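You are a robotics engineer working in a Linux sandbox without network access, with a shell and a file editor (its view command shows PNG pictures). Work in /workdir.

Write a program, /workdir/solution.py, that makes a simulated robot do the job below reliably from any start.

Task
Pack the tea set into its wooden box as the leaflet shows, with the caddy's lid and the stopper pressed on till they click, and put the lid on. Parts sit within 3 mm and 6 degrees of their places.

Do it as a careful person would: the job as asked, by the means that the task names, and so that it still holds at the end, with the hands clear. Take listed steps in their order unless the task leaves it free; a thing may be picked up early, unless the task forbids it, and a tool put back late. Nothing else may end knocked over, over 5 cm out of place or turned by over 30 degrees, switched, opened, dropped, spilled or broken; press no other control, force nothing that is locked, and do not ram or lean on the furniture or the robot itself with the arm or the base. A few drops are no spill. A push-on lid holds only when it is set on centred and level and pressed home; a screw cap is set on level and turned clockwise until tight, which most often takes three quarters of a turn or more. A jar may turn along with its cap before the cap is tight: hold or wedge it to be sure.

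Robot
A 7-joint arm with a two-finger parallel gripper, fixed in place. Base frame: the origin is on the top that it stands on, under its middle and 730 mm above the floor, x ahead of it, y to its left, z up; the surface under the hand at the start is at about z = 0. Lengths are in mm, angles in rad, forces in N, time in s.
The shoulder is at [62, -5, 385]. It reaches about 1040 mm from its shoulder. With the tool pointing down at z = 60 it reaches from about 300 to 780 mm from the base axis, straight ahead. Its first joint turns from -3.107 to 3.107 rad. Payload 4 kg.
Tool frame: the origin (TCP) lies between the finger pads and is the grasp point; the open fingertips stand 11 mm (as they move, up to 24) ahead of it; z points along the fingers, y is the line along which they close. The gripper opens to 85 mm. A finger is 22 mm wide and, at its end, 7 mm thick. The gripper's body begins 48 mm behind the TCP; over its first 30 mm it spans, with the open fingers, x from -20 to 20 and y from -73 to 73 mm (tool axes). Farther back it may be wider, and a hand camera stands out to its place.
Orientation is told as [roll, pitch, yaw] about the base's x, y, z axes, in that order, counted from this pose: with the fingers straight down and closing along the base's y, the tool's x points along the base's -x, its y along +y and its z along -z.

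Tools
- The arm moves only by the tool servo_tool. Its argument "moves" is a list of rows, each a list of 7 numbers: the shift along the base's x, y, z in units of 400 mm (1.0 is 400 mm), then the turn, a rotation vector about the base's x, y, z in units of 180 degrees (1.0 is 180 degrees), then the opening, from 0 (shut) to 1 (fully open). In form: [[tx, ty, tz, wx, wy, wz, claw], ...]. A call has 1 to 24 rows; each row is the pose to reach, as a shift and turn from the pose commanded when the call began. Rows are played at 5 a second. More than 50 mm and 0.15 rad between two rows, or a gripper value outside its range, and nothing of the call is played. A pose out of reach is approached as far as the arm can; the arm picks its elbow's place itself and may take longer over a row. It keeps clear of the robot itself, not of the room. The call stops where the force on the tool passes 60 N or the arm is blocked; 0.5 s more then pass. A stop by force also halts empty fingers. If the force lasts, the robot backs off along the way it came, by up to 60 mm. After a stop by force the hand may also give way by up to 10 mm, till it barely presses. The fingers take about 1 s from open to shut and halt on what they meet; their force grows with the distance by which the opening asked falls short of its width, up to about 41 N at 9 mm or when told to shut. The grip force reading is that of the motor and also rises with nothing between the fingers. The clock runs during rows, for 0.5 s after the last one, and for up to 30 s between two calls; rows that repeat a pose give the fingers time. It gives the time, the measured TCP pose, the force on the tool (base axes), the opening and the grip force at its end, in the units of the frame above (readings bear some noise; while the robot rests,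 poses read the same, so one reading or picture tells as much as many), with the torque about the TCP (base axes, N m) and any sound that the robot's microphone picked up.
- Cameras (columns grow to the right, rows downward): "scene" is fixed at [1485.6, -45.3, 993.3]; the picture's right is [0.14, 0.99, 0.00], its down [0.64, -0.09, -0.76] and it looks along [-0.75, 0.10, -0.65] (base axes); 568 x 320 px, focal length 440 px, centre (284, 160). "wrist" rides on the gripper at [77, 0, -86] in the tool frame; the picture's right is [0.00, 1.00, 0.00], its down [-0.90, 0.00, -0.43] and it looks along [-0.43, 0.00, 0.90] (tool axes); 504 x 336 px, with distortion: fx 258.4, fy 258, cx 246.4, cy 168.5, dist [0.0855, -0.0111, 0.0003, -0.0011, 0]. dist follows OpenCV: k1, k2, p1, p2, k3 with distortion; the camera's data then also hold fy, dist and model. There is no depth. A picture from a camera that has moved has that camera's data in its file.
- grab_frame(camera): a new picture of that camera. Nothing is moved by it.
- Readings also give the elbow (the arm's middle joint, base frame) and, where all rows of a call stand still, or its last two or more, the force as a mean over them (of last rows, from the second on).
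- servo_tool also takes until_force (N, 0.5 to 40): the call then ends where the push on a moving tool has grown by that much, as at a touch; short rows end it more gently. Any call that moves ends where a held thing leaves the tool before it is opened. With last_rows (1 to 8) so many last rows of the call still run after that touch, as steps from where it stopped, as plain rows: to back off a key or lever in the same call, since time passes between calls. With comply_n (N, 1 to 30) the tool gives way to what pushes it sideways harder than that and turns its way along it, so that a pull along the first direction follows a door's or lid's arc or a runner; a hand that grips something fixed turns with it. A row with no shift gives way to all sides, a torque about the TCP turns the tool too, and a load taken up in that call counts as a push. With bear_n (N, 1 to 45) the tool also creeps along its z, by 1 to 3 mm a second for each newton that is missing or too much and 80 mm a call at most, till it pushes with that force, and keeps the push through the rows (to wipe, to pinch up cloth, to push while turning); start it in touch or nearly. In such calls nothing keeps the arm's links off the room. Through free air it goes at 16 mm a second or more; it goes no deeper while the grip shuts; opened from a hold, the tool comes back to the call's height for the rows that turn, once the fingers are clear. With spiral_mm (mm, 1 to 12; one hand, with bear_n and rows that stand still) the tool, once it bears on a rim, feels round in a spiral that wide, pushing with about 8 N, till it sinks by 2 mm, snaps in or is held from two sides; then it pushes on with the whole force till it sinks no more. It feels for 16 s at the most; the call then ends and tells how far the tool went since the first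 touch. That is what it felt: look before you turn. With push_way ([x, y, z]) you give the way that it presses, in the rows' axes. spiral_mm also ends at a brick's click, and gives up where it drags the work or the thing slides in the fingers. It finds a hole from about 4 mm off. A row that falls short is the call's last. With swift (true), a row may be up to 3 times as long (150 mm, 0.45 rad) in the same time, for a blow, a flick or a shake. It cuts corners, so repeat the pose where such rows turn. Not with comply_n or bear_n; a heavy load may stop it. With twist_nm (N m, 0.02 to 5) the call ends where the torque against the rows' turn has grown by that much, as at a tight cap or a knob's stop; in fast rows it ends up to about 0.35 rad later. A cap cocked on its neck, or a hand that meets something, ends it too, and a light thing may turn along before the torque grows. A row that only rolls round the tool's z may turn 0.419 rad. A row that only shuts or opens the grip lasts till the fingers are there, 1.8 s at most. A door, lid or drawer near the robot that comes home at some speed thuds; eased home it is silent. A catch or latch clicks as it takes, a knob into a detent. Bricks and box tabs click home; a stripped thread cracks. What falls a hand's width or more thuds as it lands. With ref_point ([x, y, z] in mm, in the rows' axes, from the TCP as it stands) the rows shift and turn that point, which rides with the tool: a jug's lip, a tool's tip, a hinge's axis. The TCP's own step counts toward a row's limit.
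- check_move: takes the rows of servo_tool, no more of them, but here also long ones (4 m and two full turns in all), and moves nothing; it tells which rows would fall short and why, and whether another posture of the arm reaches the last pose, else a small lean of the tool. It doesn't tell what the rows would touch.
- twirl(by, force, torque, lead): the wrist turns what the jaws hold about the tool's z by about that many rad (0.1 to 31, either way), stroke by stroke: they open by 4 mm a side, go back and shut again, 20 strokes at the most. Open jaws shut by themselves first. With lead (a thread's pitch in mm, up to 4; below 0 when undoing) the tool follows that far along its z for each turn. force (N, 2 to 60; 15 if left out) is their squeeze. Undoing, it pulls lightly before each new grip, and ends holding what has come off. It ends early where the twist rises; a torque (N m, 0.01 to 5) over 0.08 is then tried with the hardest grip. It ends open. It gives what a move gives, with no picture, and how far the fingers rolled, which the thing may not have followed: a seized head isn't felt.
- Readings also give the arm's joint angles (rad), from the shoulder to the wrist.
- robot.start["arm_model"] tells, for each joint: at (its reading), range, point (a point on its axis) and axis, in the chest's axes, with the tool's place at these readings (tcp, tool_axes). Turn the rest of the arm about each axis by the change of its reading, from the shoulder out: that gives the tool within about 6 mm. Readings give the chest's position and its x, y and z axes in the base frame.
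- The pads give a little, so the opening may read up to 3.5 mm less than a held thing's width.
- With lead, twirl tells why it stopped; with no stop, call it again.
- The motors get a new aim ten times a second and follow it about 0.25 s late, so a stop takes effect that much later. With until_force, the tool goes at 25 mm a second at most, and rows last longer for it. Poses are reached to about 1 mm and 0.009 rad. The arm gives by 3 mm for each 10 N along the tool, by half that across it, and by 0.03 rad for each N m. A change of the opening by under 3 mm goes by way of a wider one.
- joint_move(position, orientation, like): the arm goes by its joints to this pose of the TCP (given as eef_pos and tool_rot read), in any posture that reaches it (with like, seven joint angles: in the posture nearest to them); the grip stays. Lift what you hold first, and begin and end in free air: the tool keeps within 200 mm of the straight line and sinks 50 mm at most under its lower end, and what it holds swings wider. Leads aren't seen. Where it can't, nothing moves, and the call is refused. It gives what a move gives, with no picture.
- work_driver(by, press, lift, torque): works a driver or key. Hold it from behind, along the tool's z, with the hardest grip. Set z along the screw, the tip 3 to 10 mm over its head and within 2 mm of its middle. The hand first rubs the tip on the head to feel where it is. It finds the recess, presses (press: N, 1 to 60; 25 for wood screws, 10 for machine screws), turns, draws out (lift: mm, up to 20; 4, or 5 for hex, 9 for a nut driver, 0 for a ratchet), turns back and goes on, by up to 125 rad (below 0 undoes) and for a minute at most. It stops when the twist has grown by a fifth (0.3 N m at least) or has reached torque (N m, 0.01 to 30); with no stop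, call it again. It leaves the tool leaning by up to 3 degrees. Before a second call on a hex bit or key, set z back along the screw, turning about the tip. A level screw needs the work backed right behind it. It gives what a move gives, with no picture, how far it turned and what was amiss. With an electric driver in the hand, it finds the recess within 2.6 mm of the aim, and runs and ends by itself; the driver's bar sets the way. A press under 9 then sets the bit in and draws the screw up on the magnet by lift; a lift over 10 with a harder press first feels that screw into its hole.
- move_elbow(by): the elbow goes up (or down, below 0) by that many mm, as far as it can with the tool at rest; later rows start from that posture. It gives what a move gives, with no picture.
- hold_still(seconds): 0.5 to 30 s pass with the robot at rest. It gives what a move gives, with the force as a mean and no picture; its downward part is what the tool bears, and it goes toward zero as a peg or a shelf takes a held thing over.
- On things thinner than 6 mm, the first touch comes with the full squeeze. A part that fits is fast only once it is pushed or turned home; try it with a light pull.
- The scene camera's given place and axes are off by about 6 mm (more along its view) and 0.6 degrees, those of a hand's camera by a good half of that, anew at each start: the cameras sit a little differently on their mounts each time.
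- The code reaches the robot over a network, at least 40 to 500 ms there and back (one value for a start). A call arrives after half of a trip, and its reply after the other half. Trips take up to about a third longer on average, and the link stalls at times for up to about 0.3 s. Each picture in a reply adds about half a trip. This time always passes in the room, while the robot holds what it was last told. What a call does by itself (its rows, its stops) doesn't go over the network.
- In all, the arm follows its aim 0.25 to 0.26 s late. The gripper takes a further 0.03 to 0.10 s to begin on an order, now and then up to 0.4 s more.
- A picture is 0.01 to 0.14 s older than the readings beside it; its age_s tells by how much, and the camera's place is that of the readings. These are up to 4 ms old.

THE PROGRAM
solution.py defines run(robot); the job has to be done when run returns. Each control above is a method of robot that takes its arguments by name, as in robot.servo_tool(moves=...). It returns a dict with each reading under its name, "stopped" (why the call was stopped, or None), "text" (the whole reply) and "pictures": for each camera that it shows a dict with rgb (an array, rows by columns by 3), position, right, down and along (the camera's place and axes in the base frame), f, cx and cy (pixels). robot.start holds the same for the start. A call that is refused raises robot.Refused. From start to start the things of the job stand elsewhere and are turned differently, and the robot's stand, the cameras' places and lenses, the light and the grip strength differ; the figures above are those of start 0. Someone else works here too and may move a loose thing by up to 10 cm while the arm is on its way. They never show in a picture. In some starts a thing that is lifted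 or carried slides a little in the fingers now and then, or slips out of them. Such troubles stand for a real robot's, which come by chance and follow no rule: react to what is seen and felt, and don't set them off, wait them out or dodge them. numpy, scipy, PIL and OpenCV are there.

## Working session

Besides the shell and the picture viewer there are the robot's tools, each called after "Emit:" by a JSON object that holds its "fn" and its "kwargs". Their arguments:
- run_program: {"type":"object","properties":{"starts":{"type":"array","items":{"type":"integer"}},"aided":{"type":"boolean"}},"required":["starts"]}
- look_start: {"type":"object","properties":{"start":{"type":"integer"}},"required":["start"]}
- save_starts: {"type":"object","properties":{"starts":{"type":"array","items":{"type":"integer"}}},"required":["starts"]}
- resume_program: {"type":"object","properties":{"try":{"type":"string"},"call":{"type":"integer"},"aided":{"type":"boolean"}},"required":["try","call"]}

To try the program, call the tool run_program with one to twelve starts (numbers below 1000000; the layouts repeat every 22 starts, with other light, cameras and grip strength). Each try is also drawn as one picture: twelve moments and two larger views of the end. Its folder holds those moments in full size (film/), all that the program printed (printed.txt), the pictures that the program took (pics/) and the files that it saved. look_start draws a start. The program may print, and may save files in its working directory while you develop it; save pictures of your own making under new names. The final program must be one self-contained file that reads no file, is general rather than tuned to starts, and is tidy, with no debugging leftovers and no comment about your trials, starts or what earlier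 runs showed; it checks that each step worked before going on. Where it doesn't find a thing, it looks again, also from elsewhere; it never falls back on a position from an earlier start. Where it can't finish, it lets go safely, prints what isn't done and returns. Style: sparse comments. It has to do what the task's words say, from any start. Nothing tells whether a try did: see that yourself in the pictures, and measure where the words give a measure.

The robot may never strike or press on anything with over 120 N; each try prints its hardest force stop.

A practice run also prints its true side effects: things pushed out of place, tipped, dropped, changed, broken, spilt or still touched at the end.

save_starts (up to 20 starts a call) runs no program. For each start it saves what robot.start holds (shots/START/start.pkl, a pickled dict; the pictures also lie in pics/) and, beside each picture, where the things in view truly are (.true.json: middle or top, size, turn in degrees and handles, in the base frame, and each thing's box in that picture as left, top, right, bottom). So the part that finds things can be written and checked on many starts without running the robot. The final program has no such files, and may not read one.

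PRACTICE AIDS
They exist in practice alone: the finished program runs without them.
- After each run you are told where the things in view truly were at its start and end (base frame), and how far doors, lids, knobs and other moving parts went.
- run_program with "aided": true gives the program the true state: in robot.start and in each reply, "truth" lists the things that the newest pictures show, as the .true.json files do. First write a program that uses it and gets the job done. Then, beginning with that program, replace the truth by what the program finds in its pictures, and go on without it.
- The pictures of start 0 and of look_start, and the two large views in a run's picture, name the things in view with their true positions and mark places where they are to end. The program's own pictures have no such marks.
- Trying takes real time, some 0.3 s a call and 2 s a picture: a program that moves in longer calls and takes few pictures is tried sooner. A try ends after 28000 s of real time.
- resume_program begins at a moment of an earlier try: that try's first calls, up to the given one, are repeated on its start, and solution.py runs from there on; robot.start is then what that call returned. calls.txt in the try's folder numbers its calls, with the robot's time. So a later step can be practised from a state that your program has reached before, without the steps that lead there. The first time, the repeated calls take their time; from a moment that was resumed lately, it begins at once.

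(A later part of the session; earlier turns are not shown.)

```bash
cd /workdir && cat src/d_find.py src/e_arm.py
```

```text
# ---------------------------------------------------------------- finding things

# Log ratios red/green and blue/green, and log brightness, all against the table's; then their spreads.
COLOURS = {
    "table": ((0, 0, 0), (0.07, 0.07, 0.5)), "salmon": ((0.52, -0.18, 0), (0.12, 0.1, 0.4)),
    "tea": ((-0.08, -0.6, 0), (0.14, 0.25, 0.5)), "black": ((0.22, 0.04, -1.2), (0.13, 0.1, 0.5)),
    "white": ((0.16, 0.1, 0.45), (0.08, 0.08, 0.3)), "green": ((-0.22, -0.12, -0.35), (0.11, 0.1, 0.45)),
    "straw": ((0.28, -0.3, 0.2), (0.11, 0.14, 0.35)), "brown": ((0.6, -0.15, -1.3), (0.2, 0.15, 0.55)),
    "yellow": ((0.25, -0.8, 0.2), (0.13, 0.35, 0.4)), "purple": ((0.34, 0.42, -0.3), (0.12, 0.14, 0.6)),
    "pale": ((0.27, -0.1, 0.25), (0.08, 0.1, 0.35)), "wood": ((0.38, -0.2, 0.15), (0.12, 0.14, 0.35)),
    "red": ((0.9, 0.03, -0.5), (0.4, 0.13, 0.6)), "tines": ((0.3, -0.24, -0.45), (0.13, 0.12, 0.4)),
}


def table_hue(views):
    """The table is the greenest of the large surfaces."""
    seen = np.vstack([view.hues[view.clear > 0][::13] for view in views])
    seen = seen[(seen[:, 1] > -0.35) & (seen[:, 1] < 0.15) & (seen[:, 2] > 4.2)]
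    return np.median(seen[np.abs(seen[:, 0] - np.percentile(seen[:, 0], 12)) < 0.05], axis=0)


def area(a, b=None, border=None, x=0.0, y=0.0):
    """Points on a disc or rectangle; with a border (from, to), on a band that far outside it."""
    reach = max(a, b or 0) + (border[1] if border else 0)
    points = np.stack(np.meshgrid(*[np.linspace(-reach, reach, int(reach) * 2 + 1)] * 2), -1).reshape(-1, 2)
    outside = norm(points) - a if b is None else (np.abs(points) - (a, b)).max(1)
    low, high = border or (-np.inf, 0)
    points = points[(outside >= low) & (outside <= high)]
    return points[::len(points) // 6000 * 2 + 1] + (x, y)


def spot(colour, z, a, b=None, border=(6, 14), weight=1.0, **place):
    """A patch of colour that stands out from what is around it."""
    return [(colour, z, area(a, b, **place), weight), (colour, z, area(a, b, border, **place), -weight)]


def red_tray_marks(a, b):
    return spot("red", 10, a, b, weight=0.5) + [("red", 10, area(a, b, (-12, 0)), 0.5),
                                                ("table", 10, area(a, b, (-14, -2)), -0.5)]


# Each mark is a colour, a height over the foot, the points that it covers and a weight. The plainest things come first.
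MARKS = {
    BOX: spot("purple", 16, 112, 77, (10, 40)) + [("wood", 134, area(112, 77, (0, 8)), 0.6),
                                                  ("wood", 134, area(112, 77, (14, 26)), -0.6)],
    LEAFLET: [("white", z, area(205, 8, y=0.59 * z - 99), 0.4) for z in (15, 130, 250)]
    + [("table", 5, area(211, 97, (4, 24)), 0.6), ("table", 5, area(211, 97, (-24, -4)), -0.6)],
    LID: spot("wood", 13, 118, 83) + [("wood", 27, area(12), -0.3)],
    TRAY: spot("pale", 17, 109, 74),
    UTENSIL_TRAY: red_tray_marks(*UTENSIL_TRAY.half),
    LID_TRAY: red_tray_marks(*LID_TRAY.half),
    BOWL: spot("salmon", 43, 42, border=(14, 26)),
    CADDY: spot("tea", 41, 17),
    INCENSE: spot("yellow", 13, 17),
    GOURD: spot("green", 22, 18, border=(12, 20)),
    TUBE: spot("brown", 36, 17, border=(12, 20)),
    CADDY_LID: spot("black", 14, 23, border=(8, 15)),
    NAPKIN: spot("white", 47, 11, border=(12, 20)),
    SCOOP: spot("straw", 3, 78, 3, (4, 10)),
    WHISK: spot("straw", 83, 7, weight=0.5) + spot("tines", 18, 13, border=(10, 18), weight=0.7),
    STOPPER: spot("straw", 15, 7, border=(9, 17)),
}


class Chart:
    """Pictures laid onto level planes, where a colour stays in place only at its true height."""

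    def __init__(self, views, table, centre, reach, cell):
        self.views, self.table, self.cell, self.level = views, table, cell, centre[2]
        self.size = int(reach / cell / 4 + 1) * 8
        self.corner = np.array(centre[:2]) - (self.size - 1) / 2 * cell
        knots = (np.arange(self.size // 8) * 8 + 3.5) * cell
        self.knots = np.stack(np.meshgrid(knots, knots), -1) + self.corner

    def layer(self, colour, z):
        """How much each cell looks like the colour, over the pictures that show it."""
        mean, spread = np.array(COLOURS[colour], np.float32)
        mean, points = mean + self.table, np.dstack([self.knots, np.full(self.knots.shape[:2], self.level + z)])
        total = np.zeros((self.size, self.size, 2), np.float32)
        for view in self.views:
            likeness = np.exp(-0.5 * ((view.hues - mean) ** 2 @ spread ** -2))
            pixels = cv2.resize(view.project(points), (self.size, self.size))
            total += view.sample(pixels, np.dstack([likeness * view.clear, view.clear]).astype(np.float32))
        return total[..., 0] / (total[..., 1] + 0.4)

    def matches(self, shape, count):
        """The best (score, x, y, yaw) for the shape's marks."""
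        marks = MARKS[shape]
        layers = {key: self.layer(*key) for key in {mark[:2] for mark in marks}}
        half = int(max(norm(mark[2]).max() for mark in marks) / self.cell) + 2
        bins = (np.arange(2 * half + 2) - half - 0.5) * self.cell
        yaws = [0.0] if shape.spins else np.radians(np.arange(0, 360 if shape is LEAFLET else 180, 4))
        scores, best_yaw = np.full((self.size, self.size), -9.0), np.zeros((self.size, self.size))
        for yaw in yaws:
            kernels = dict.fromkeys(layers, 0.0)
            for colour, z, points, weight in marks:
                x, y = turn(z=yaw)[:2, :2] @ points.T
                kernels[colour, z] = kernels[colour, z] + np.histogram2d(y, x, (bins, bins))[0] * weight / len(x)
            score = sum(cv2.filter2D(layers[key], -1, kernels[key], borderType=cv2.BORDER_CONSTANT) for key in layers)
            best_yaw[score > scores] = yaw
            scores = np.maximum(scores, score)
        around = (int(2 * (shape.radius + 50) / self.cell),) * 2
        on_table = cv2.blur(sum(self.layer(colour, 0) for colour in ("table", "red", "purple")), around)
        scores *= np.clip(0.3 + 5 * on_table, 0, 1)
        found = []
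        for _ in range(count):
            row, column = np.unravel_index(np.argmax(scores), scores.shape)
            found.append((scores[row, column], *(self.corner + self.cell * np.array([column, row])), best_yaw[row, column]))
            cv2.circle(scores, (int(column), int(row)), int(max(25, 0.6 * shape.radius) / self.cell), -9, -1)
        return found


def find(shape, views, table, centre, reach, rest):
    """The likeliest (merit, pose) of the shape around the centre, the best first; rest gives its foot's height."""
    chart = Chart(views, table, centre, reach, 6 if shape.radius > 90 else 3)
    span = 18 if shape is LEAFLET else 6
    found = []
    for score, x, y, yaw in chart.matches(shape, 4):
        if score < 0.08 or np.hypot(x, y) > 1050:
            continue
        for flip in (0, PI) if shape in (BOX, TRAY, SCOOP, LEAFLET) else (0,):
            pose = shift(x, y, rest(shape, np.array([x, y, 0]))) @ turn(z=yaw + flip)
            nearest = sorted(views, key=lambda view: norm(view.eye - pose[:3, 3]) / (view.share(shape, pose) + 0.01))
            pose, support = seek(nearest[:4], shape, pose, (span, span, 0, 0, 0, 0 if shape.spins else 0.04),
                                 (5, 5, 0.5, 1e-3, 1e-3, 0.05), spacing=span / 3)
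            found.append((score + support, pose))
    return sorted(found, key=lambda result: -result[0])


def stances(part, spot):
    """The ways in which a round part can rest at a spot: upright, on its side, or upside down."""
    return ([spot], [spot @ turn(z=yaw) @ part.lying for yaw in np.arange(18) * PI / 9],
            [spot @ shift(z=part.height) @ turn(y=PI)])


# ---------------------------------------------------------------- the arm

SHOULDER = np.array([61.0, 0.0, 385.0])
UPPER_ARM, FOREARM, WRIST_TO_TCP = 420.8, 314.3, 309.5
NEAREST, FARTHEST = 247.0, 731.0
WRIST_LIMITS = np.array([3.05, 2.04, 3.05])
FINGERS_DOWN = np.diag([-1.0, 1.0, -1.0])


def hand(heading, tilt):
    """The hand points down, tilted toward the heading; its camera is on that side."""
    return turn(z=heading) @ turn(y=-tilt) @ turn(x=PI)


def aimed_at(target, distance, heading, tilt):
    """The hand's pose with the target in the middle of its picture."""
    pose = hand(heading, tilt)
    pose[:3, 3] = target - apply(pose @ MOUNT, distance * UP)
    return pose


def heading_of(pose):
    return wrap(yaw_of(pose) + PI)


def wrist_of(pose):
    return pose[:3, 3] - WRIST_TO_TCP * pose[:3, 2]


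def bearing_of(point):
    return np.arctan2(point[1] - SHOULDER[1], point[0] - SHOULDER[0])


def reach_margin(pose):
    arm = wrist_of(pose) - SHOULDER
    return min(norm(arm * (1, 1, arm[2] > 0)) - NEAREST, FARTHEST - norm(arm))


def within_reach(pose, margin=6.0):
    """The pose, drawn in or pushed out at its height as far as the arm needs."""
    arm = wrist_of(pose) - SHOULDER
    low, high = (np.sqrt(max(d ** 2 - arm[2] ** 2, 200.0 ** 2)) for d in (NEAREST + margin, FARTHEST - margin))
    out = norm(arm[:2])
    return shift(*(arm[:2] / out * (np.clip(out, low, high) - out))) @ pose


def postures(pose):
    """The two sets of joint angles that reach the pose with the elbow on top, the roomier first."""
    arm = wrist_of(pose) - SHOULDER
    span = np.clip(norm(arm), NEAREST, FARTHEST)
    elbow = np.arccos((span ** 2 - UPPER_ARM ** 2 - FOREARM ** 2) / (2 * UPPER_ARM * FOREARM))
    shoulder = np.arctan2(norm(arm[:2]), arm[2]) - np.arcsin(FOREARM * np.sin(elbow) / span)
    base = np.arctan2(arm[1], arm[0])
    rest = (turn(z=base) @ turn(y=shoulder + elbow)).T[:3, :3] @ pose[:3, :3] @ turn(z=PI)[:3, :3]
    roll, bend = np.arctan2(-rest[1, 2], rest[0, 2]), np.arccos(np.clip(rest[2, 2], -1, 1))
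    spin = np.arctan2(-rest[2, 1], -rest[2, 0])
    both = [np.array([base, shoulder, 0, elbow, wrap(roll + k * PI), bend * (1 - 2 * k), wrap(spin + k * PI)])
            for k in (0, 1)]
    return sorted(both, key=lambda joints: -wrist_room(joints))


def wrist_room(joints):
    return np.min(WRIST_LIMITS - np.abs(joints[4:]))


def straight(start, end, spacing=20.0):
    step = step_between(start, end)
    count = int(max(1, np.ceil(norm(step[:3]) / spacing), np.ceil(norm(step[3:]) / 0.1)))
    return [nudged(start, step * (i + 1) / count) for i in range(count)]


def swing(start, end, spin):
    """A path on which the wrist circles the base while the heading changes by spin."""
    a, b = wrist_of(start), wrist_of(end)
    out = norm((a - SHOULDER)[:2]), norm((b - SHOULDER)[:2])
    bend = rotvec((turn(z=-spin) @ end)[:3, :3] @ start[:3, :3].T)
    length = abs(bearing_of(b) - bearing_of(a)) * max(out) + abs(out[1] - out[0]) + abs(b[2] - a[2])
    count = int(max(length / 25, (abs(spin) + norm(bend)) / 0.1)) + 1
    path = []
    for share in np.arange(1, count + 1) / count:
        pose = turn(z=spin * share) @ turn(*bend * share) @ start
        bearing = bearing_of(a) + share * (bearing_of(b) - bearing_of(a))
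        radial = (out[0] + share * (out[1] - out[0])) * np.array([np.cos(bearing), np.sin(bearing)])
        pose[:2, 3] = SHOULDER[:2] + radial + WRIST_TO_TCP * pose[:2, 2]
        pose[2, 3] = start[2, 3] + share * (end[2, 3] - start[2, 3])
        path.append(pose)
    return path


def paced(start, path, stride, slowest):
    """The path cut into rows of about stride mm, with a gentle start and end."""
    poses = [start] + list(path)
    steps = [step_between(a, b) for a, b in zip(poses, poses[1:])]
    marks = np.r_[0, np.cumsum([max(norm(s[:3]), 330 * norm(s[3:]), 1e-6) for s in steps])]
    rows, at = [], 0.0
    while at < marks[-1]:
        at = min(marks[-1], at + min(stride, slowest + at, slowest + 0.4 * (marks[-1] - at)))
        i = min(np.searchsorted(marks, at), len(steps)) - 1
        rows.append(nudged(poses[i], steps[i] * (at - marks[i]) / (marks[i + 1] - marks[i])))
    return rows


class Arm:
    def __init__(self, robot):
        self.robot = robot
        self.reading = robot.start
        self.bias = np.zeros(6)
        self.camera_error = np.eye(4)
        self.opening = FULL_OPENING
        self.clicked = False
        self.aim = self.pose

    @property
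    def pose(self):
        pose = shift(*self.reading["eef_pos"])
        pose[:3, :3] = Rotation.from_euler("xyz", self.reading["tool_rot"]).as_matrix() @ FINGERS_DOWN
        return nudged(pose, self.bias)

    @property
    def width(self):
        return float(np.clip(self.reading["gripper_width"], 0, FULL_OPENING))

    @property
    def force(self):
        return np.array(self.reading.get("mean force", self.reading["contact_force"]), float)

    def rows(self, poses):
        rows, last = [], np.zeros(3)
        for pose in poses:
            step = step_between(self.aim, pose)
            spin = min((step[3:], step[3:] - 2 * PI * unit(step[3:])), key=lambda s: norm(s - last))
            rows.append([*map(float, step[:3] / 400), *map(float, spin / PI), self.opening / FULL_OPENING])
            last = spin
        return rows

    def play(self, poses, **options):
        """Plays the rows; tells whether a touch that was asked for ended them."""
        for first in range(0, len(poses), 21):
            part = poses[first:first + 21]
            try:
                self.reading = self.robot.servo_tool(moves=self.rows(part), **options)
            except self.robot.Refused as refusal:
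                raise Trouble(f"a move was refused ({refusal})")
            heard = " ".join(line for line in self.reading["text"].splitlines() if line.startswith("heard"))
            self.clicked |= "click" in heard or "snap" in heard
            stopped, off = self.reading["stopped"], step_between(part[-1], self.pose)
            self.aim = part[-1]
            if stopped or norm(off[:3]) > 16 or norm(off[3:]) > 0.06:
                self.aim = self.pose
                if "as was asked" in str(stopped):
                    return True
                raise Trouble(f"a move was cut short ({stopped or 'out of reach'})")
        return False

    def follow(self, path, stride=42.0, slowest=8.0):
        self.play(paced(self.aim, path, stride, slowest))

    def feel(self, goal, stride=5.0, force=3.0):
        """Goes straight toward the goal; tells whether something stopped it twice at one place."""
        last = None
        for _ in range(10):
            if not self.play(straight(self.aim, goal, stride), until_force=force):
                return False
            if last is not None and norm(self.pose[:3, 3] - goal[:3, 3]) > last - 0.7:
                break
            last = norm(self.pose[:3, 3] - goal[:3, 3])
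        return True

    def settle(self, goal, tolerance=0.5, angle=0.01, tries=5):
        """Corrects the aim until the measured pose is at the goal."""
        for _ in range(tries):
            off = step_between(self.pose, goal)
            if norm(off[:2]) < tolerance and abs(off[2]) < 1.2 and norm(off[3:]) < angle:
                break
            self.follow([nudged(self.aim, 0.8 * off)])
        self.aim = self.pose

    def set_opening(self, opening):
        self.opening = float(np.clip(opening, 0, FULL_OPENING))
        self.play([self.aim] * 3)

    def can_follow(self, path):
        picks = np.unique(np.linspace(0, len(path) - 1, 24).round().astype(int))
        try:
            return "fall short" not in self.robot.check_move(moves=self.rows([path[i] for i in picks]))["text"]
        except self.robot.Refused:
            return False

    def move_by_joints(self, goal):
        angles = Rotation.from_matrix(goal[:3, :3] @ FINGERS_DOWN).as_euler("xyz")
        for joints in postures(goal):
            try:
                self.reading = self.robot.joint_move(position=goal[:3, 3].tolist(), orientation=angles.tolist(),
                                                     like=joints.tolist())
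            except self.robot.Refused:
                continue
            self.aim = self.pose
            return not self.reading["stopped"]
        return False

    def look(self):
        """A picture from the hand; its camera's place also sharpens the pose readings."""
        view = View(self.robot.grab_frame(camera="wrist")["pictures"]["wrist"], self.width, self.camera_error)
        before = self.pose
        self.bias = self.bias + step_between(before, view.tool)
        self.aim = nudged(self.aim, step_between(before, self.pose))
        return view
```

```bash
cd /workdir && cat src/f_plan.py src/g_look.py
```

```text
# ---------------------------------------------------------------- grips and routes

class Hold:
    """Where the pads take a part: on a band of heights, no lower than floor, off its axis by offset."""

    def __init__(self, width, band, floor, tilts, liked, offset=0.0):
        self.width, self.band, self.floor, self.offset = width, band, floor, offset
        self.tilts, self.liked = np.radians(tilts), np.radians(liked)


HOLDS = {
    BOWL: Hold(4.0, (46, 62), 42, range(0, 36, 5), 10, offset=48.5),
    CADDY: Hold(52.0, (20, 31), 21, range(0, 36, 5), 15),
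    CADDY_LID: Hold(52.0, (0, 12), 1.5, range(0, 36, 5), 10),
    NAPKIN: Hold(30.0, (20, 45), 26, range(15, 41, 5), 25),
    GOURD: Hold(32.0, (44, 52), 37, range(20, 46, 5), 30),
    STOPPER: Hold(19.0, (8, 20), 8.5, range(15, 46, 5), 25),
    TUBE: Hold(42.0, (20, 58), 36, range(20, 46, 5), 30),
    WHISK: Hold(18.0, (60, 85), 63, range(15, 41, 5), 25),
    INCENSE: Hold(40.0, (0, 12.5), 4.5, range(0, 36, 5), 10),
    TRAY: Hold(11.8, (3, 25), 7, range(0, 21, 5), 5),
    SCOOP: Hold(8.0, (0, 3), -4, range(0, 21, 5), 5),
    LID: Hold(27.6, (13, 29), 14.5, range(0, 21, 5), 0),
}
TURNING_TILTS = np.radians([-125, -120, -115, -90, -70, -35, -30, -25, 55, 60, 65, 90, 110, 145, 150, 155])
# The hand's pose at the part and at its goal, the part's pose there, and the room beside each pad.
Grip = namedtuple("Grip", "merit start end goal gap")
NO_GRIP = Grip(-50.0, None, None, None, None)


def stance_of(pose):
    """0 for upright, 1 for lying, 2 for upside down."""
    return int(round(lean_of(pose) / (PI / 2)))


def grip_for(part, tilt, ways_up, spare):
    """The hand's pose on the part, as deep as it can be in each of the part's stances, less what is to spare."""
    hold = HOLDS[part]
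    middle, floor = np.mean(hold.band), 1.5 if any(ways_up) else hold.floor
    side, depth = (grid.ravel() for grid in np.meshgrid(np.arange(-8, 8.1, 0.5), np.arange(1, 30, 0.5)))
    allowed = np.ones(len(side), bool)
    for stance in ways_up:
        height = apply(stances(part, np.eye(4))[stance][0], middle * UP)[2] if stance else middle
        slant = min(wrap(tilt + stance * PI / 2), wrap(tilt - stance * PI / 2), key=abs)
        allowed &= depth * np.cos(slant) + side * np.sin(slant) + 11 * abs(np.sin(slant)) <= height - floor - spare
        allowed &= np.radians(-36) < slant < np.radians(66)
    along = np.linspace(*hold.band, 12)[:, None] - middle
    inside = np.minimum(11 - np.abs(side + along * np.sin(tilt)), depth + along * np.cos(tilt))
    worth = np.where(allowed, np.clip(inside, 0, 3).mean(0) + 0.002 * depth - 0.01 * np.abs(side), 0)
    best = np.argmax(worth)
    if worth[best] < 0.7:
        return None
    return shift(z=middle) @ hand(0, tilt) @ shift(-side[best], 0, depth[best] - tip_ahead(hold.width))


def spun(part, pose):
    """The poses that look alike, as far as the hand can make use of them."""
    if not part.spins or stance_of(pose) != 1:
        spins = np.radians(range(0, 360, 10)) if part.spins else [0.0]
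        return [pose @ turn(z=spin) for spin in spins]
    level = shift(*pose[:3, 3]) @ turn(z=np.arctan2(pose[1, 2], pose[0, 2])) @ turn(y=lean_of(pose))
    return [level @ turn(z=spin + roll) for spin in (0, PI) for roll in (0, -0.28, 0.28)]


class Scene:
    """Where the things stand, and how much room they leave."""

    def __init__(self):
        self.poses = {STAND: np.eye(4)}
        self.packed = {}

    def put(self, shape, pose):
        """Notes a pose; what is packed goes along with the box."""
        self.poses[shape] = pose
        if shape in self.packed:
            self.packed[shape] = inverse(self.poses[BOX]) @ pose
        if shape is BOX:
            self.poses.update({part: pose @ place for part, place in self.packed.items()})

    def over(self, shape, point):
        if shape not in self.poses:
            return False
        return bool((np.abs(apply(inverse(self.poses[shape]), point)[:2]) < shape.points.max(0)[:2]).all())

    def floor(self, point):
        return RED_TRAY_FLOOR * (self.over(UTENSIL_TRAY, point) or self.over(LID_TRAY, point))

    def rest(self, shape, point):
        """The height at which the thing would stand there."""
        if shape not in HOLDS:
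            return 0.0
        if self.over(BOX, point):
            there = shape in self.poses and norm(self.poses[shape][:2, 3] - point[:2]) < 15
            return self.poses[shape][2, 3] if there else Box.LINING
        return self.floor(point) + SCOOP_RESTS * (shape is SCOOP and self.over(UTENSIL_TRAY, point))

    def clearance(self, points, without=(), enough=30.0):
        """The distance from the points to the nearest thing, the table and the trays' floors aside."""
        least = enough
        for shape, pose in self.poses.items():
            if shape not in without:
                local = apply(inverse(pose), points)
                local = local[block_distance(local, shape.points.min(0), shape.points.max(0)) < least]
                if len(local):
                    least = min(least, shape.distance(local).min())
        return least

    def hidden(self, points, eye, without):
        rays = points[:, None] + np.arange(6, 300, 8)[:, None] * unit(eye - points)[:, None]
        return np.any([(shape.distance(apply(inverse(pose), rays)) < 1).any(1)
                       for shape, pose in self.poses.items() if shape not in without], axis=0)

    def merit(self, pose, points, without, enough):
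        """How well the hand can come straight down to this pose: its room in mm, less a little for awkwardness."""
        reach = reach_margin(pose)
        placed = apply(pose, points)
        heights = placed[:, 2] - self.floor(pose[:3, 3])
        if reach < 2 or pose[2, 2] > -0.3 or heights.min() < 0.5 or heights[points[:, 2] < -70].min() < 17:
            return -50.0
        room = enough
        for height in (0, 12, 30, 55, 90):
            room = min(room, self.clearance(placed + height * UP, without, enough))
            if room < -3:
                break
        joints = postures(pose)[0]
        awkward = max(0, 30 - reach) / 15 + 4 * max(0, 0.5 - wrist_room(joints)) + 0.2 * abs(joints[6] + joints[4])
        return min(room, 3 * room) - awkward - 2 * abs(pose[2, 1])

    def grips(self, part, goals, gap, spare, shunned):
        """For each tilt and side of the hand, the best way to take the part to one of the goals."""
        hold, source = HOLDS[part], self.poses[part]
        ways_up = {stance_of(source), stance_of(goals[0])}
        taking, leaving = hand_points(hold.width + 2 * gap), hand_points(hold.width + 5)
        if part.spins:
            sides = [shift(y=y) for y in {-hold.offset, hold.offset}]
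        else:
            sides = [turn(z=spin) for spin in np.arange(0, 2 * PI, PI / 2 if part is LID else PI)]
        for tilt in TURNING_TILTS if any(ways_up) else hold.tilts:
            grip = grip_for(part, tilt, ways_up, spare)
            for side in sides if grip is not None else ():
                starts = [pose @ side @ grip for pose in spun(part, source)]
                here = [self.merit(start, taking, (part,), 12.0) - 2
                        - 8 * sum(norm(step_between(start, other)[3:]) < 0.4 for other in shunned) for start in starts]
                if max(here) > -12:
                    ends = [(pose @ side @ grip, goal) for goal in goals for pose in spun(part, goal)]
                    there = [self.merit(end, leaving, (part,), 8.0) for end, _ in ends]
                    merit = min(max(here), max(there)) + 0.1 * (max(here) + max(there))
                    merit -= 0 if any(ways_up) else 6 * abs(tilt - hold.liked)
                    yield Grip(merit, starts[np.argmax(here)], *ends[np.argmax(there)], gap)

    def choose_grip(self, part, goals, shunned=()):
        """The best grip; in tight places the fingers open less and stay higher."""
        best = NO_GRIP
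        for handicap, (gap, spare) in enumerate(((7, 0), (4, 0), (4, 2.5), (3, 4), (3, 5.4))):
            for grip in self.grips(part, goals, gap, spare, shunned):
                if grip.merit - 0.7 * handicap > best.merit:
                    best = grip._replace(merit=grip.merit - 0.7 * handicap)
            if best.merit > 0:
                break
        return best

    def open_spots(self, part):
        """The places on the utensil tray with the most room around them, within easy reach."""
        spots = apply(self.poses[UTENSIL_TRAY], block_points((-90, -120, RED_TRAY_FLOOR), (90, 80, RED_TRAY_FLOOR), 30))
        room = [self.clearance(spot + np.outer((15, 50, 100), UP), (part, UTENSIL_TRAY), 120)
                - abs(norm(spot[:2] - SHOULDER[:2]) - 520) / 4 for spot in spots]
        return [shift(*spots[i]) for i in np.argsort(room)[-3:]]

    def handy_lies(self, part, spots):
        """Those ways for a part to lie at the spots from which the hand can best stand it up."""
        points = hand_points(HOLDS[part].width + 14)
        grips = [grip for grip in (grip_for(part, tilt, {0, 1}, 0) for tilt in TURNING_TILTS) if grip is not None]
        lies = []
        for spot in spots:
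            poses = stances(part, spot)[1]
            merits = np.array([max(self.merit(other @ grip, points, (part,), 12.0)
                                   for grip in grips for other in spun(part, pose)[::3]) for pose in poses])
            lies += zip(np.min([np.roll(merits, k) for k in (-1, 0, 1)], 0), poses)
        lies.sort(key=lambda lie: -lie[0])
        return [pose for merit, pose in lies[:12] if merit > lies[0][0] - 2]

    def vantages(self, target, distance, count, points, without, close=False, headings=range(-90, 91, 30)):
        """Poses of the hand that show the target from unlike sides, none behind another thing; close ones slant."""
        lowest, steepness, spread = (50, 0.8, 1.2) if close else (Box.RIM + 25, 1.0, 0.5)
        choices = []
        for heading in np.radians(headings):
            for tilt in (-0.2, 0.0, 0.2, 0.45, 0.8, 1.05):
                pose = aimed_at(target, distance, bearing_of(target) + heading, tilt)
                sight, joints = (pose @ MOUNT)[:3, 2], postures(pose)[0]
                if (pose[2, 3] > lowest and reach_margin(pose) > 10 and wrist_room(joints) > 0.2
                        and self.clearance(apply(pose, points)) > 20):
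                    room = self.clearance(target - np.arange(30, distance, 6)[:, None] * sight, without, 16)
                    awkward = 0.1 * abs(heading) + 2 * max(0, joints[0] - 1.1)
                    choices.append((pose, sight, room / 10 - 3 * abs(sight[2] + steepness) - awkward))
        if len(choices) < 2 * count and distance < 600:
            return self.vantages(target, distance + 30, count, points, without, close, headings)
        chosen = []

        def worth(choice):
            apart = [min(spread, norm(choice[1] - other[1])) for other in chosen] or [0]
            return choice[2] + 3 * min(apart) + max(apart)

        while choices and len(chosen) < count:
            chosen.append(max(choices, key=worth))
        return [pose for pose, _, _ in chosen]

    def room_along(self, path, points):
        return min(self.clearance(apply(pose, points)) for pose in path)

    def way_up(self, pose, height, points):
        """A path up to the height: straight if it can, else out from under what overhangs."""
        ways = []
        wanted = min(12.0, self.clearance(apply(pose, points))) - 1
        asides = [(0, 0)] + [(far * np.cos(a), far * np.sin(a)) for far in (40, 80) for a in np.arange(8) * PI / 4]
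        for aside in asides:
            for first in (22.0, 0.0):
                low = raised(pose, min(first, height - pose[2, 3]))
                out = shift(*aside) @ low
                path = straight(pose, low) + straight(low, out) + straight(out, raised(out, height - out[2, 3]))
                path = [within_reach(p, min(6.0, reach_margin(pose))) for p in path]
                ways.append((self.room_along(path, points), path))
                if ways[-1][0] >= (wanted if any(aside) else min(wanted, 2.0)):
                    return path
        return max(ways, key=lambda way: way[0] - 0.5 * len(way[1]))[1]

    def routes(self, start, end, joints, points):
        """Paths over everything from start to end, the likelier sense of turning first."""
        twist = joints[0] + joints[4] + joints[6] + joints[2] * np.cos(joints[1])
        begin = twist + wrap(heading_of(start) - twist)
        bearing = bearing_of(wrist_of(end))
        spin = bearing + wrap(heading_of(end) - bearing) - begin
        hanging = max(pose[2, 3] - apply(pose, points)[:, 2].min() for pose in (start, end))
        lowest = max(min(start[2, 3], end[2, 3]), Box.RIM + 12 + hanging)
        for spin in (spin, spin - 2 * PI * np.sign(spin)):
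            for height in np.arange(lowest, 520, 30) if abs(spin) < 5.5 else ():
                tops = [within_reach(raised(p, max(0, height - p[2, 3])), min(6.0, reach_margin(p)))
                        for p in (start, end)]
                if self.room_along(swing(*tops, spin), points) < 18:
                    continue
                up, down = (self.way_up(p, top[2, 3], points) for p, top in zip((start, end), tops))
                across = swing(up[-1], down[-1], spin)
                if self.room_along(across, points) >= 18:
                    yield up + across + down[-2::-1] + [end]
                    break


# ---------------------------------------------------------------- looking about

STANDING = (3, 3, 0.2, 1e-3, 1e-3, 0.05)
LEANING = (4, 4, 5, 0.1, 0.1, 0.05)
# Rings of pictures round the base: how far out they aim, the hand's tilt, the camera's distance, the bearings.
SWEEPS = [[(330, 0.3, 460, range(-112, 81, 32)), (660, 0.55, 460, range(80, -101, -20))],
          [(280, 0.5, 540, range(-96, 81, 32)), (520, 0.1, 470, range(70, -111, -20)),
           (780, 0.8, 460, range(-90, 71, 20))]]


def log(*words):
    pass


class Lookout:
    """Moves the hand about and keeps the scene up to date with what its camera sees."""

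    def __init__(self, robot):
        self.arm = Arm(robot)
        self.scene = Scene()
        self.poses = self.scene.poses
        self.held = self.in_hand = self.table = None
        self.sweeps = 0

    def load(self):
        """The points of the hand and of what it holds, in the tool frame."""
        points = hand_points(max(self.arm.width, self.arm.opening))
        return np.vstack([points, apply(self.in_hand, self.held.points)]) if self.held else points

    def rise(self, height):
        self.arm.follow(self.scene.way_up(self.arm.aim, max(height, self.arm.aim[2, 3]), self.load()), slowest=4)

    def travel(self, goal):
        arm, points = self.arm, self.load()
        for path in self.scene.routes(arm.aim, goal, arm.reading["joint angles"], points):
            if arm.can_follow(path):
                return arm.follow(path)
        log("by joints")
        self.rise(400)
        down = self.scene.way_up(goal, max(400, goal[2, 3]), points)
        if not arm.move_by_joints(down[-1]):
            raise Trouble("the arm finds no way there")
        arm.follow(down[::-1] + [goal])

    def unfold(self):
        """Brings the arm, high over the table, into the posture that the routes count on."""
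        self.rise(390)
        bearing = np.clip(bearing_of(self.arm.aim[:3, 3]), -1.3, 1.3)
        self.arm.move_by_joints(shift(SHOULDER[0]) @ turn(z=bearing) @ shift(480, 0, 390) @ hand(0, 0.3))

    def masked(self, view):
        return view.without([apply(view.tool @ self.in_hand, self.held.points)] if self.held else [])

    def views_from(self, poses):
        """Pictures from those of the poses that the hand gets to."""
        views = []
        for pose in poses:
            try:
                self.travel(pose)
            except Trouble:
                if self.held:
                    raise
                continue
            if not self.held and self.arm.opening < FULL_OPENING and pose[2, 3] > Box.RIM:
                self.arm.set_opening(FULL_OPENING)
            views.append(self.masked(self.arm.look()))
        if not views:
            raise Trouble("the hand gets to no place to look from")
        return views

    def views_of(self, shape, count=2, close=False):
        pose = self.poses[shape]
        target = apply(pose, 0.6 * shape.height * UP)
        distance = 150 if close else 220 + shape.radius * 0.7
        points = self.load() if self.held else hand_points(FULL_OPENING)
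        return self.views_from(self.scene.vantages(target, distance, count, points, (shape,), close))

    def survey(self):
        """Looks over the whole table for the things whose places are not known."""
        poses = [within_reach(aimed_at(apply(shift(SHOULDER[0]) @ turn(z=bearing), np.array([out, 0, 0])),
                                       distance, bearing, tilt), 15)
                 for out, tilt, distance, bearings in SWEEPS[self.sweeps % 2] for bearing in np.radians(bearings)]
        views = self.views_from(poses)
        self.sweeps += 1
        if self.table is None:
            self.table = table_hue(views)
        for shape in MARKS:
            if shape not in self.poses:
                level = 0.0 if shape not in HOLDS else 2 + SCOOP_RESTS * (shape is SCOOP)
                pose = self.recognise(shape, views, np.array([350, 0, level]), 950)
                if pose is not None and shape is BOX and self.sweeps == 1:
                    pose, self.arm.camera_error, _ = calibrate(views, pose)
                if pose is not None:
                    self.scene.put(shape, pose)
            if shape in self.poses and not isinstance(shape, RedTray):
                views = [view.without([apply(self.poses[shape], shape.points)]) for view in views]

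    def recognise(self, shape, views, centre, reach, least=0.75):
        """The pose of the shape near the centre, where no other thing stands; None if it is not seen."""
        found = find(shape, views, self.table, centre, reach, self.scene.rest)
        log("  find", shape.name, [(round(m, 2), *p[:2, 3].round().tolist()) for m, p in found[:3]])
        for merit, pose in found:
            if merit < {LEAFLET: 0.95, LID_TRAY: 0.55}.get(shape, least):
                break
            if isinstance(shape, RedTray):
                free = not self.scene.floor(pose[:3, 3]) or self.scene.over(shape, pose[:3, 3])
            else:
                core = apply(pose, shape.points * 0.5 + (0, 0, shape.height / 4))
                free = shape is BOX or self.scene.clearance(core, (shape, UTENSIL_TRAY, LID_TRAY, STAND)) > 0
            turned = shape is BOX and self.scene.packed and abs(wrap(yaw_of(pose) - self.box_yaw())) > PI / 2
            if free and not turned:
                return pose
        return None

    def box_yaw(self):
        part, place = next(iter(self.scene.packed.items()))
        return yaw_of(self.poses[part] @ inverse(place))

    def locate(self, shape):
        """Finds the thing near where it was last or, failing that, anywhere; gives close views of it."""
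        for attempt in range(7):
            if shape not in self.poses:
                self.survey()
                continue
            last = self.poses[shape]
            views = self.views_of(shape, 2 + attempt % 2)
            if self.track(shape, views, least=0.65) < 0.65:
                centre = np.append(last[:2, 3], self.scene.rest(shape, last[:3, 3]))
                pose = self.recognise(shape, views, centre, 130 + shape.radius, 0.45 if shape.spins else 0.75)
                if pose is None:
                    del self.poses[shape]
                    continue
                self.scene.put(shape, pose)
            if norm(self.poses[shape][:2, 3] - last[:2, 3]) < 30:
                if self.sharpen(shape, views):
                    return views
                if attempt % 3 == 2:
                    del self.poses[shape]
        raise Trouble(f"the {shape.name} is nowhere to be seen")

    def sharpen(self, shape, views):
        """Works out how the thing stands; tells whether the pictures bear it out."""
        if shape not in HOLDS:
            return self.track(shape, views) > 0.4
        pose, support = fit(views, shape, self.poses[shape], STANDING)
        leaning, better = fit(views, shape, pose, LEANING, reaches=(8, 6, 4, 2.5, 1.5, 1.5))
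        log("  sharpen", shape.name, pose[:3, 3], support, leaning[:3, 3], np.degrees(lean_of(leaning)), better)
        self.keep(views, shape, pose, "locate")
        if better > support + 0.12 and shape is not STOPPER:
            pose, support = leaning, better
        if shape.spins and (shape is STOPPER or support < 0.55):
            self.scene.put(shape, pose)
            pose, support = self.examine(shape)
        if support > 0.45:
            self.scene.put(shape, pose)
        return support > 0.45

    def examine(self, part):
        """Tells from slanting views which way up a round part is."""
        views = self.views_of(part, 3, close=True)
        point = apply(self.poses[part], part.height / 2 * UP)
        span = 0.35 * part.height
        best = [max((seek(views, part, pose, (span, span, 0, 0, 0, 0.15 * (stance_of(pose) == 1)),
                          (3, 3, 0.3, 0.01, 0.01, 0.15), shift(*point[:2]), spacing=2.5)
                     for pose in poses), key=lambda result: result[1])
                for poses in stances(part, shift(*point[:2], self.scene.rest(part, point)))]
        log("  stances", [round(b[1], 2) for b in best])
        best = max(best, key=lambda result: result[1] + 0.05 * (stance_of(result[0]) == 0))
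        self.keep(views, part, best[0], "stance")
        return best

    def track(self, shape, views, span=6, least=0.4):
        """Corrects a pose that may be a little off, if the pictures bear it out; tells how well they do."""
        pose = self.poses[shape]
        on_it = [apply(self.poses[part], part.points) for part in self.scene.packed
                 if shape in (BOX, TRAY) and self.poses[part][2, 3] > pose[2, 3] + 1]
        views = [view.without(on_it) for view in views]
        new, support = seek(views, shape, pose, (span, span, 0, 0, 0, 0), STANDING)
        log("  track", shape.name, step_between(pose, new)[[0, 1, 2, 5]] * (1, 1, 1, 57.3), support)
        self.keep(views, shape, new, "track")
        if support >= least:
            self.scene.put(shape, new)
        return support

    def missing(self, views, point, without):
        """The loose things near the point that the pictures should show and do not."""
        gone = []
        for shape, pose in list(self.poses.items()):
            if shape is STAND or shape in without or shape in self.scene.packed:
                continue
            if shape.distance(apply(inverse(pose), point)) > 170 or max(v.share(shape, pose) for v in views) < 0.35:
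                continue
            pose, _ = fit(views, shape, pose, STANDING)
            borne = []
            for view in views:
                points, offsets, weights, _ = edge_evidence(view, shape, pose, 2.0)
                if len(points):
                    shown = ~self.scene.hidden(points, view.eye, (shape,))
                    borne += list(((weights > 0) & (np.abs(offsets) < 1.2))[shown])
            log("    near", shape.name, len(borne), np.mean(borne or [0]), step_between(self.poses[shape], pose)[:2])
            if len(borne) >= 30 and np.mean(borne) < 0.4:
                gone.append(shape)
            elif len(borne) >= 60 and np.mean(borne) > 0.7 and len(views) > 1 and shape.spins:
                self.scene.put(shape, pose)
        return gone

    def calibrate(self):
        """Finds how the camera sits on the hand, from the box's known shape."""
        for _ in range(3):
            views = self.locate(BOX)
            target = self.poses[BOX][:3, 3] + 70 * UP
            for headings in ((-105, -90, -75), (75, 90, 105)):
                views += self.views_from(self.scene.vantages(target, 270, 1, self.load(), (BOX,), headings=headings))
            box, error, support = calibrate(views, self.poses[BOX])
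            log("calibrated", error[:3, 3], np.degrees(rotvec(error)), support)
            if support > 0.85:
                self.scene.put(BOX, box)
                self.arm.camera_error = error
                return

    def keep(self, *what):
        pass
```

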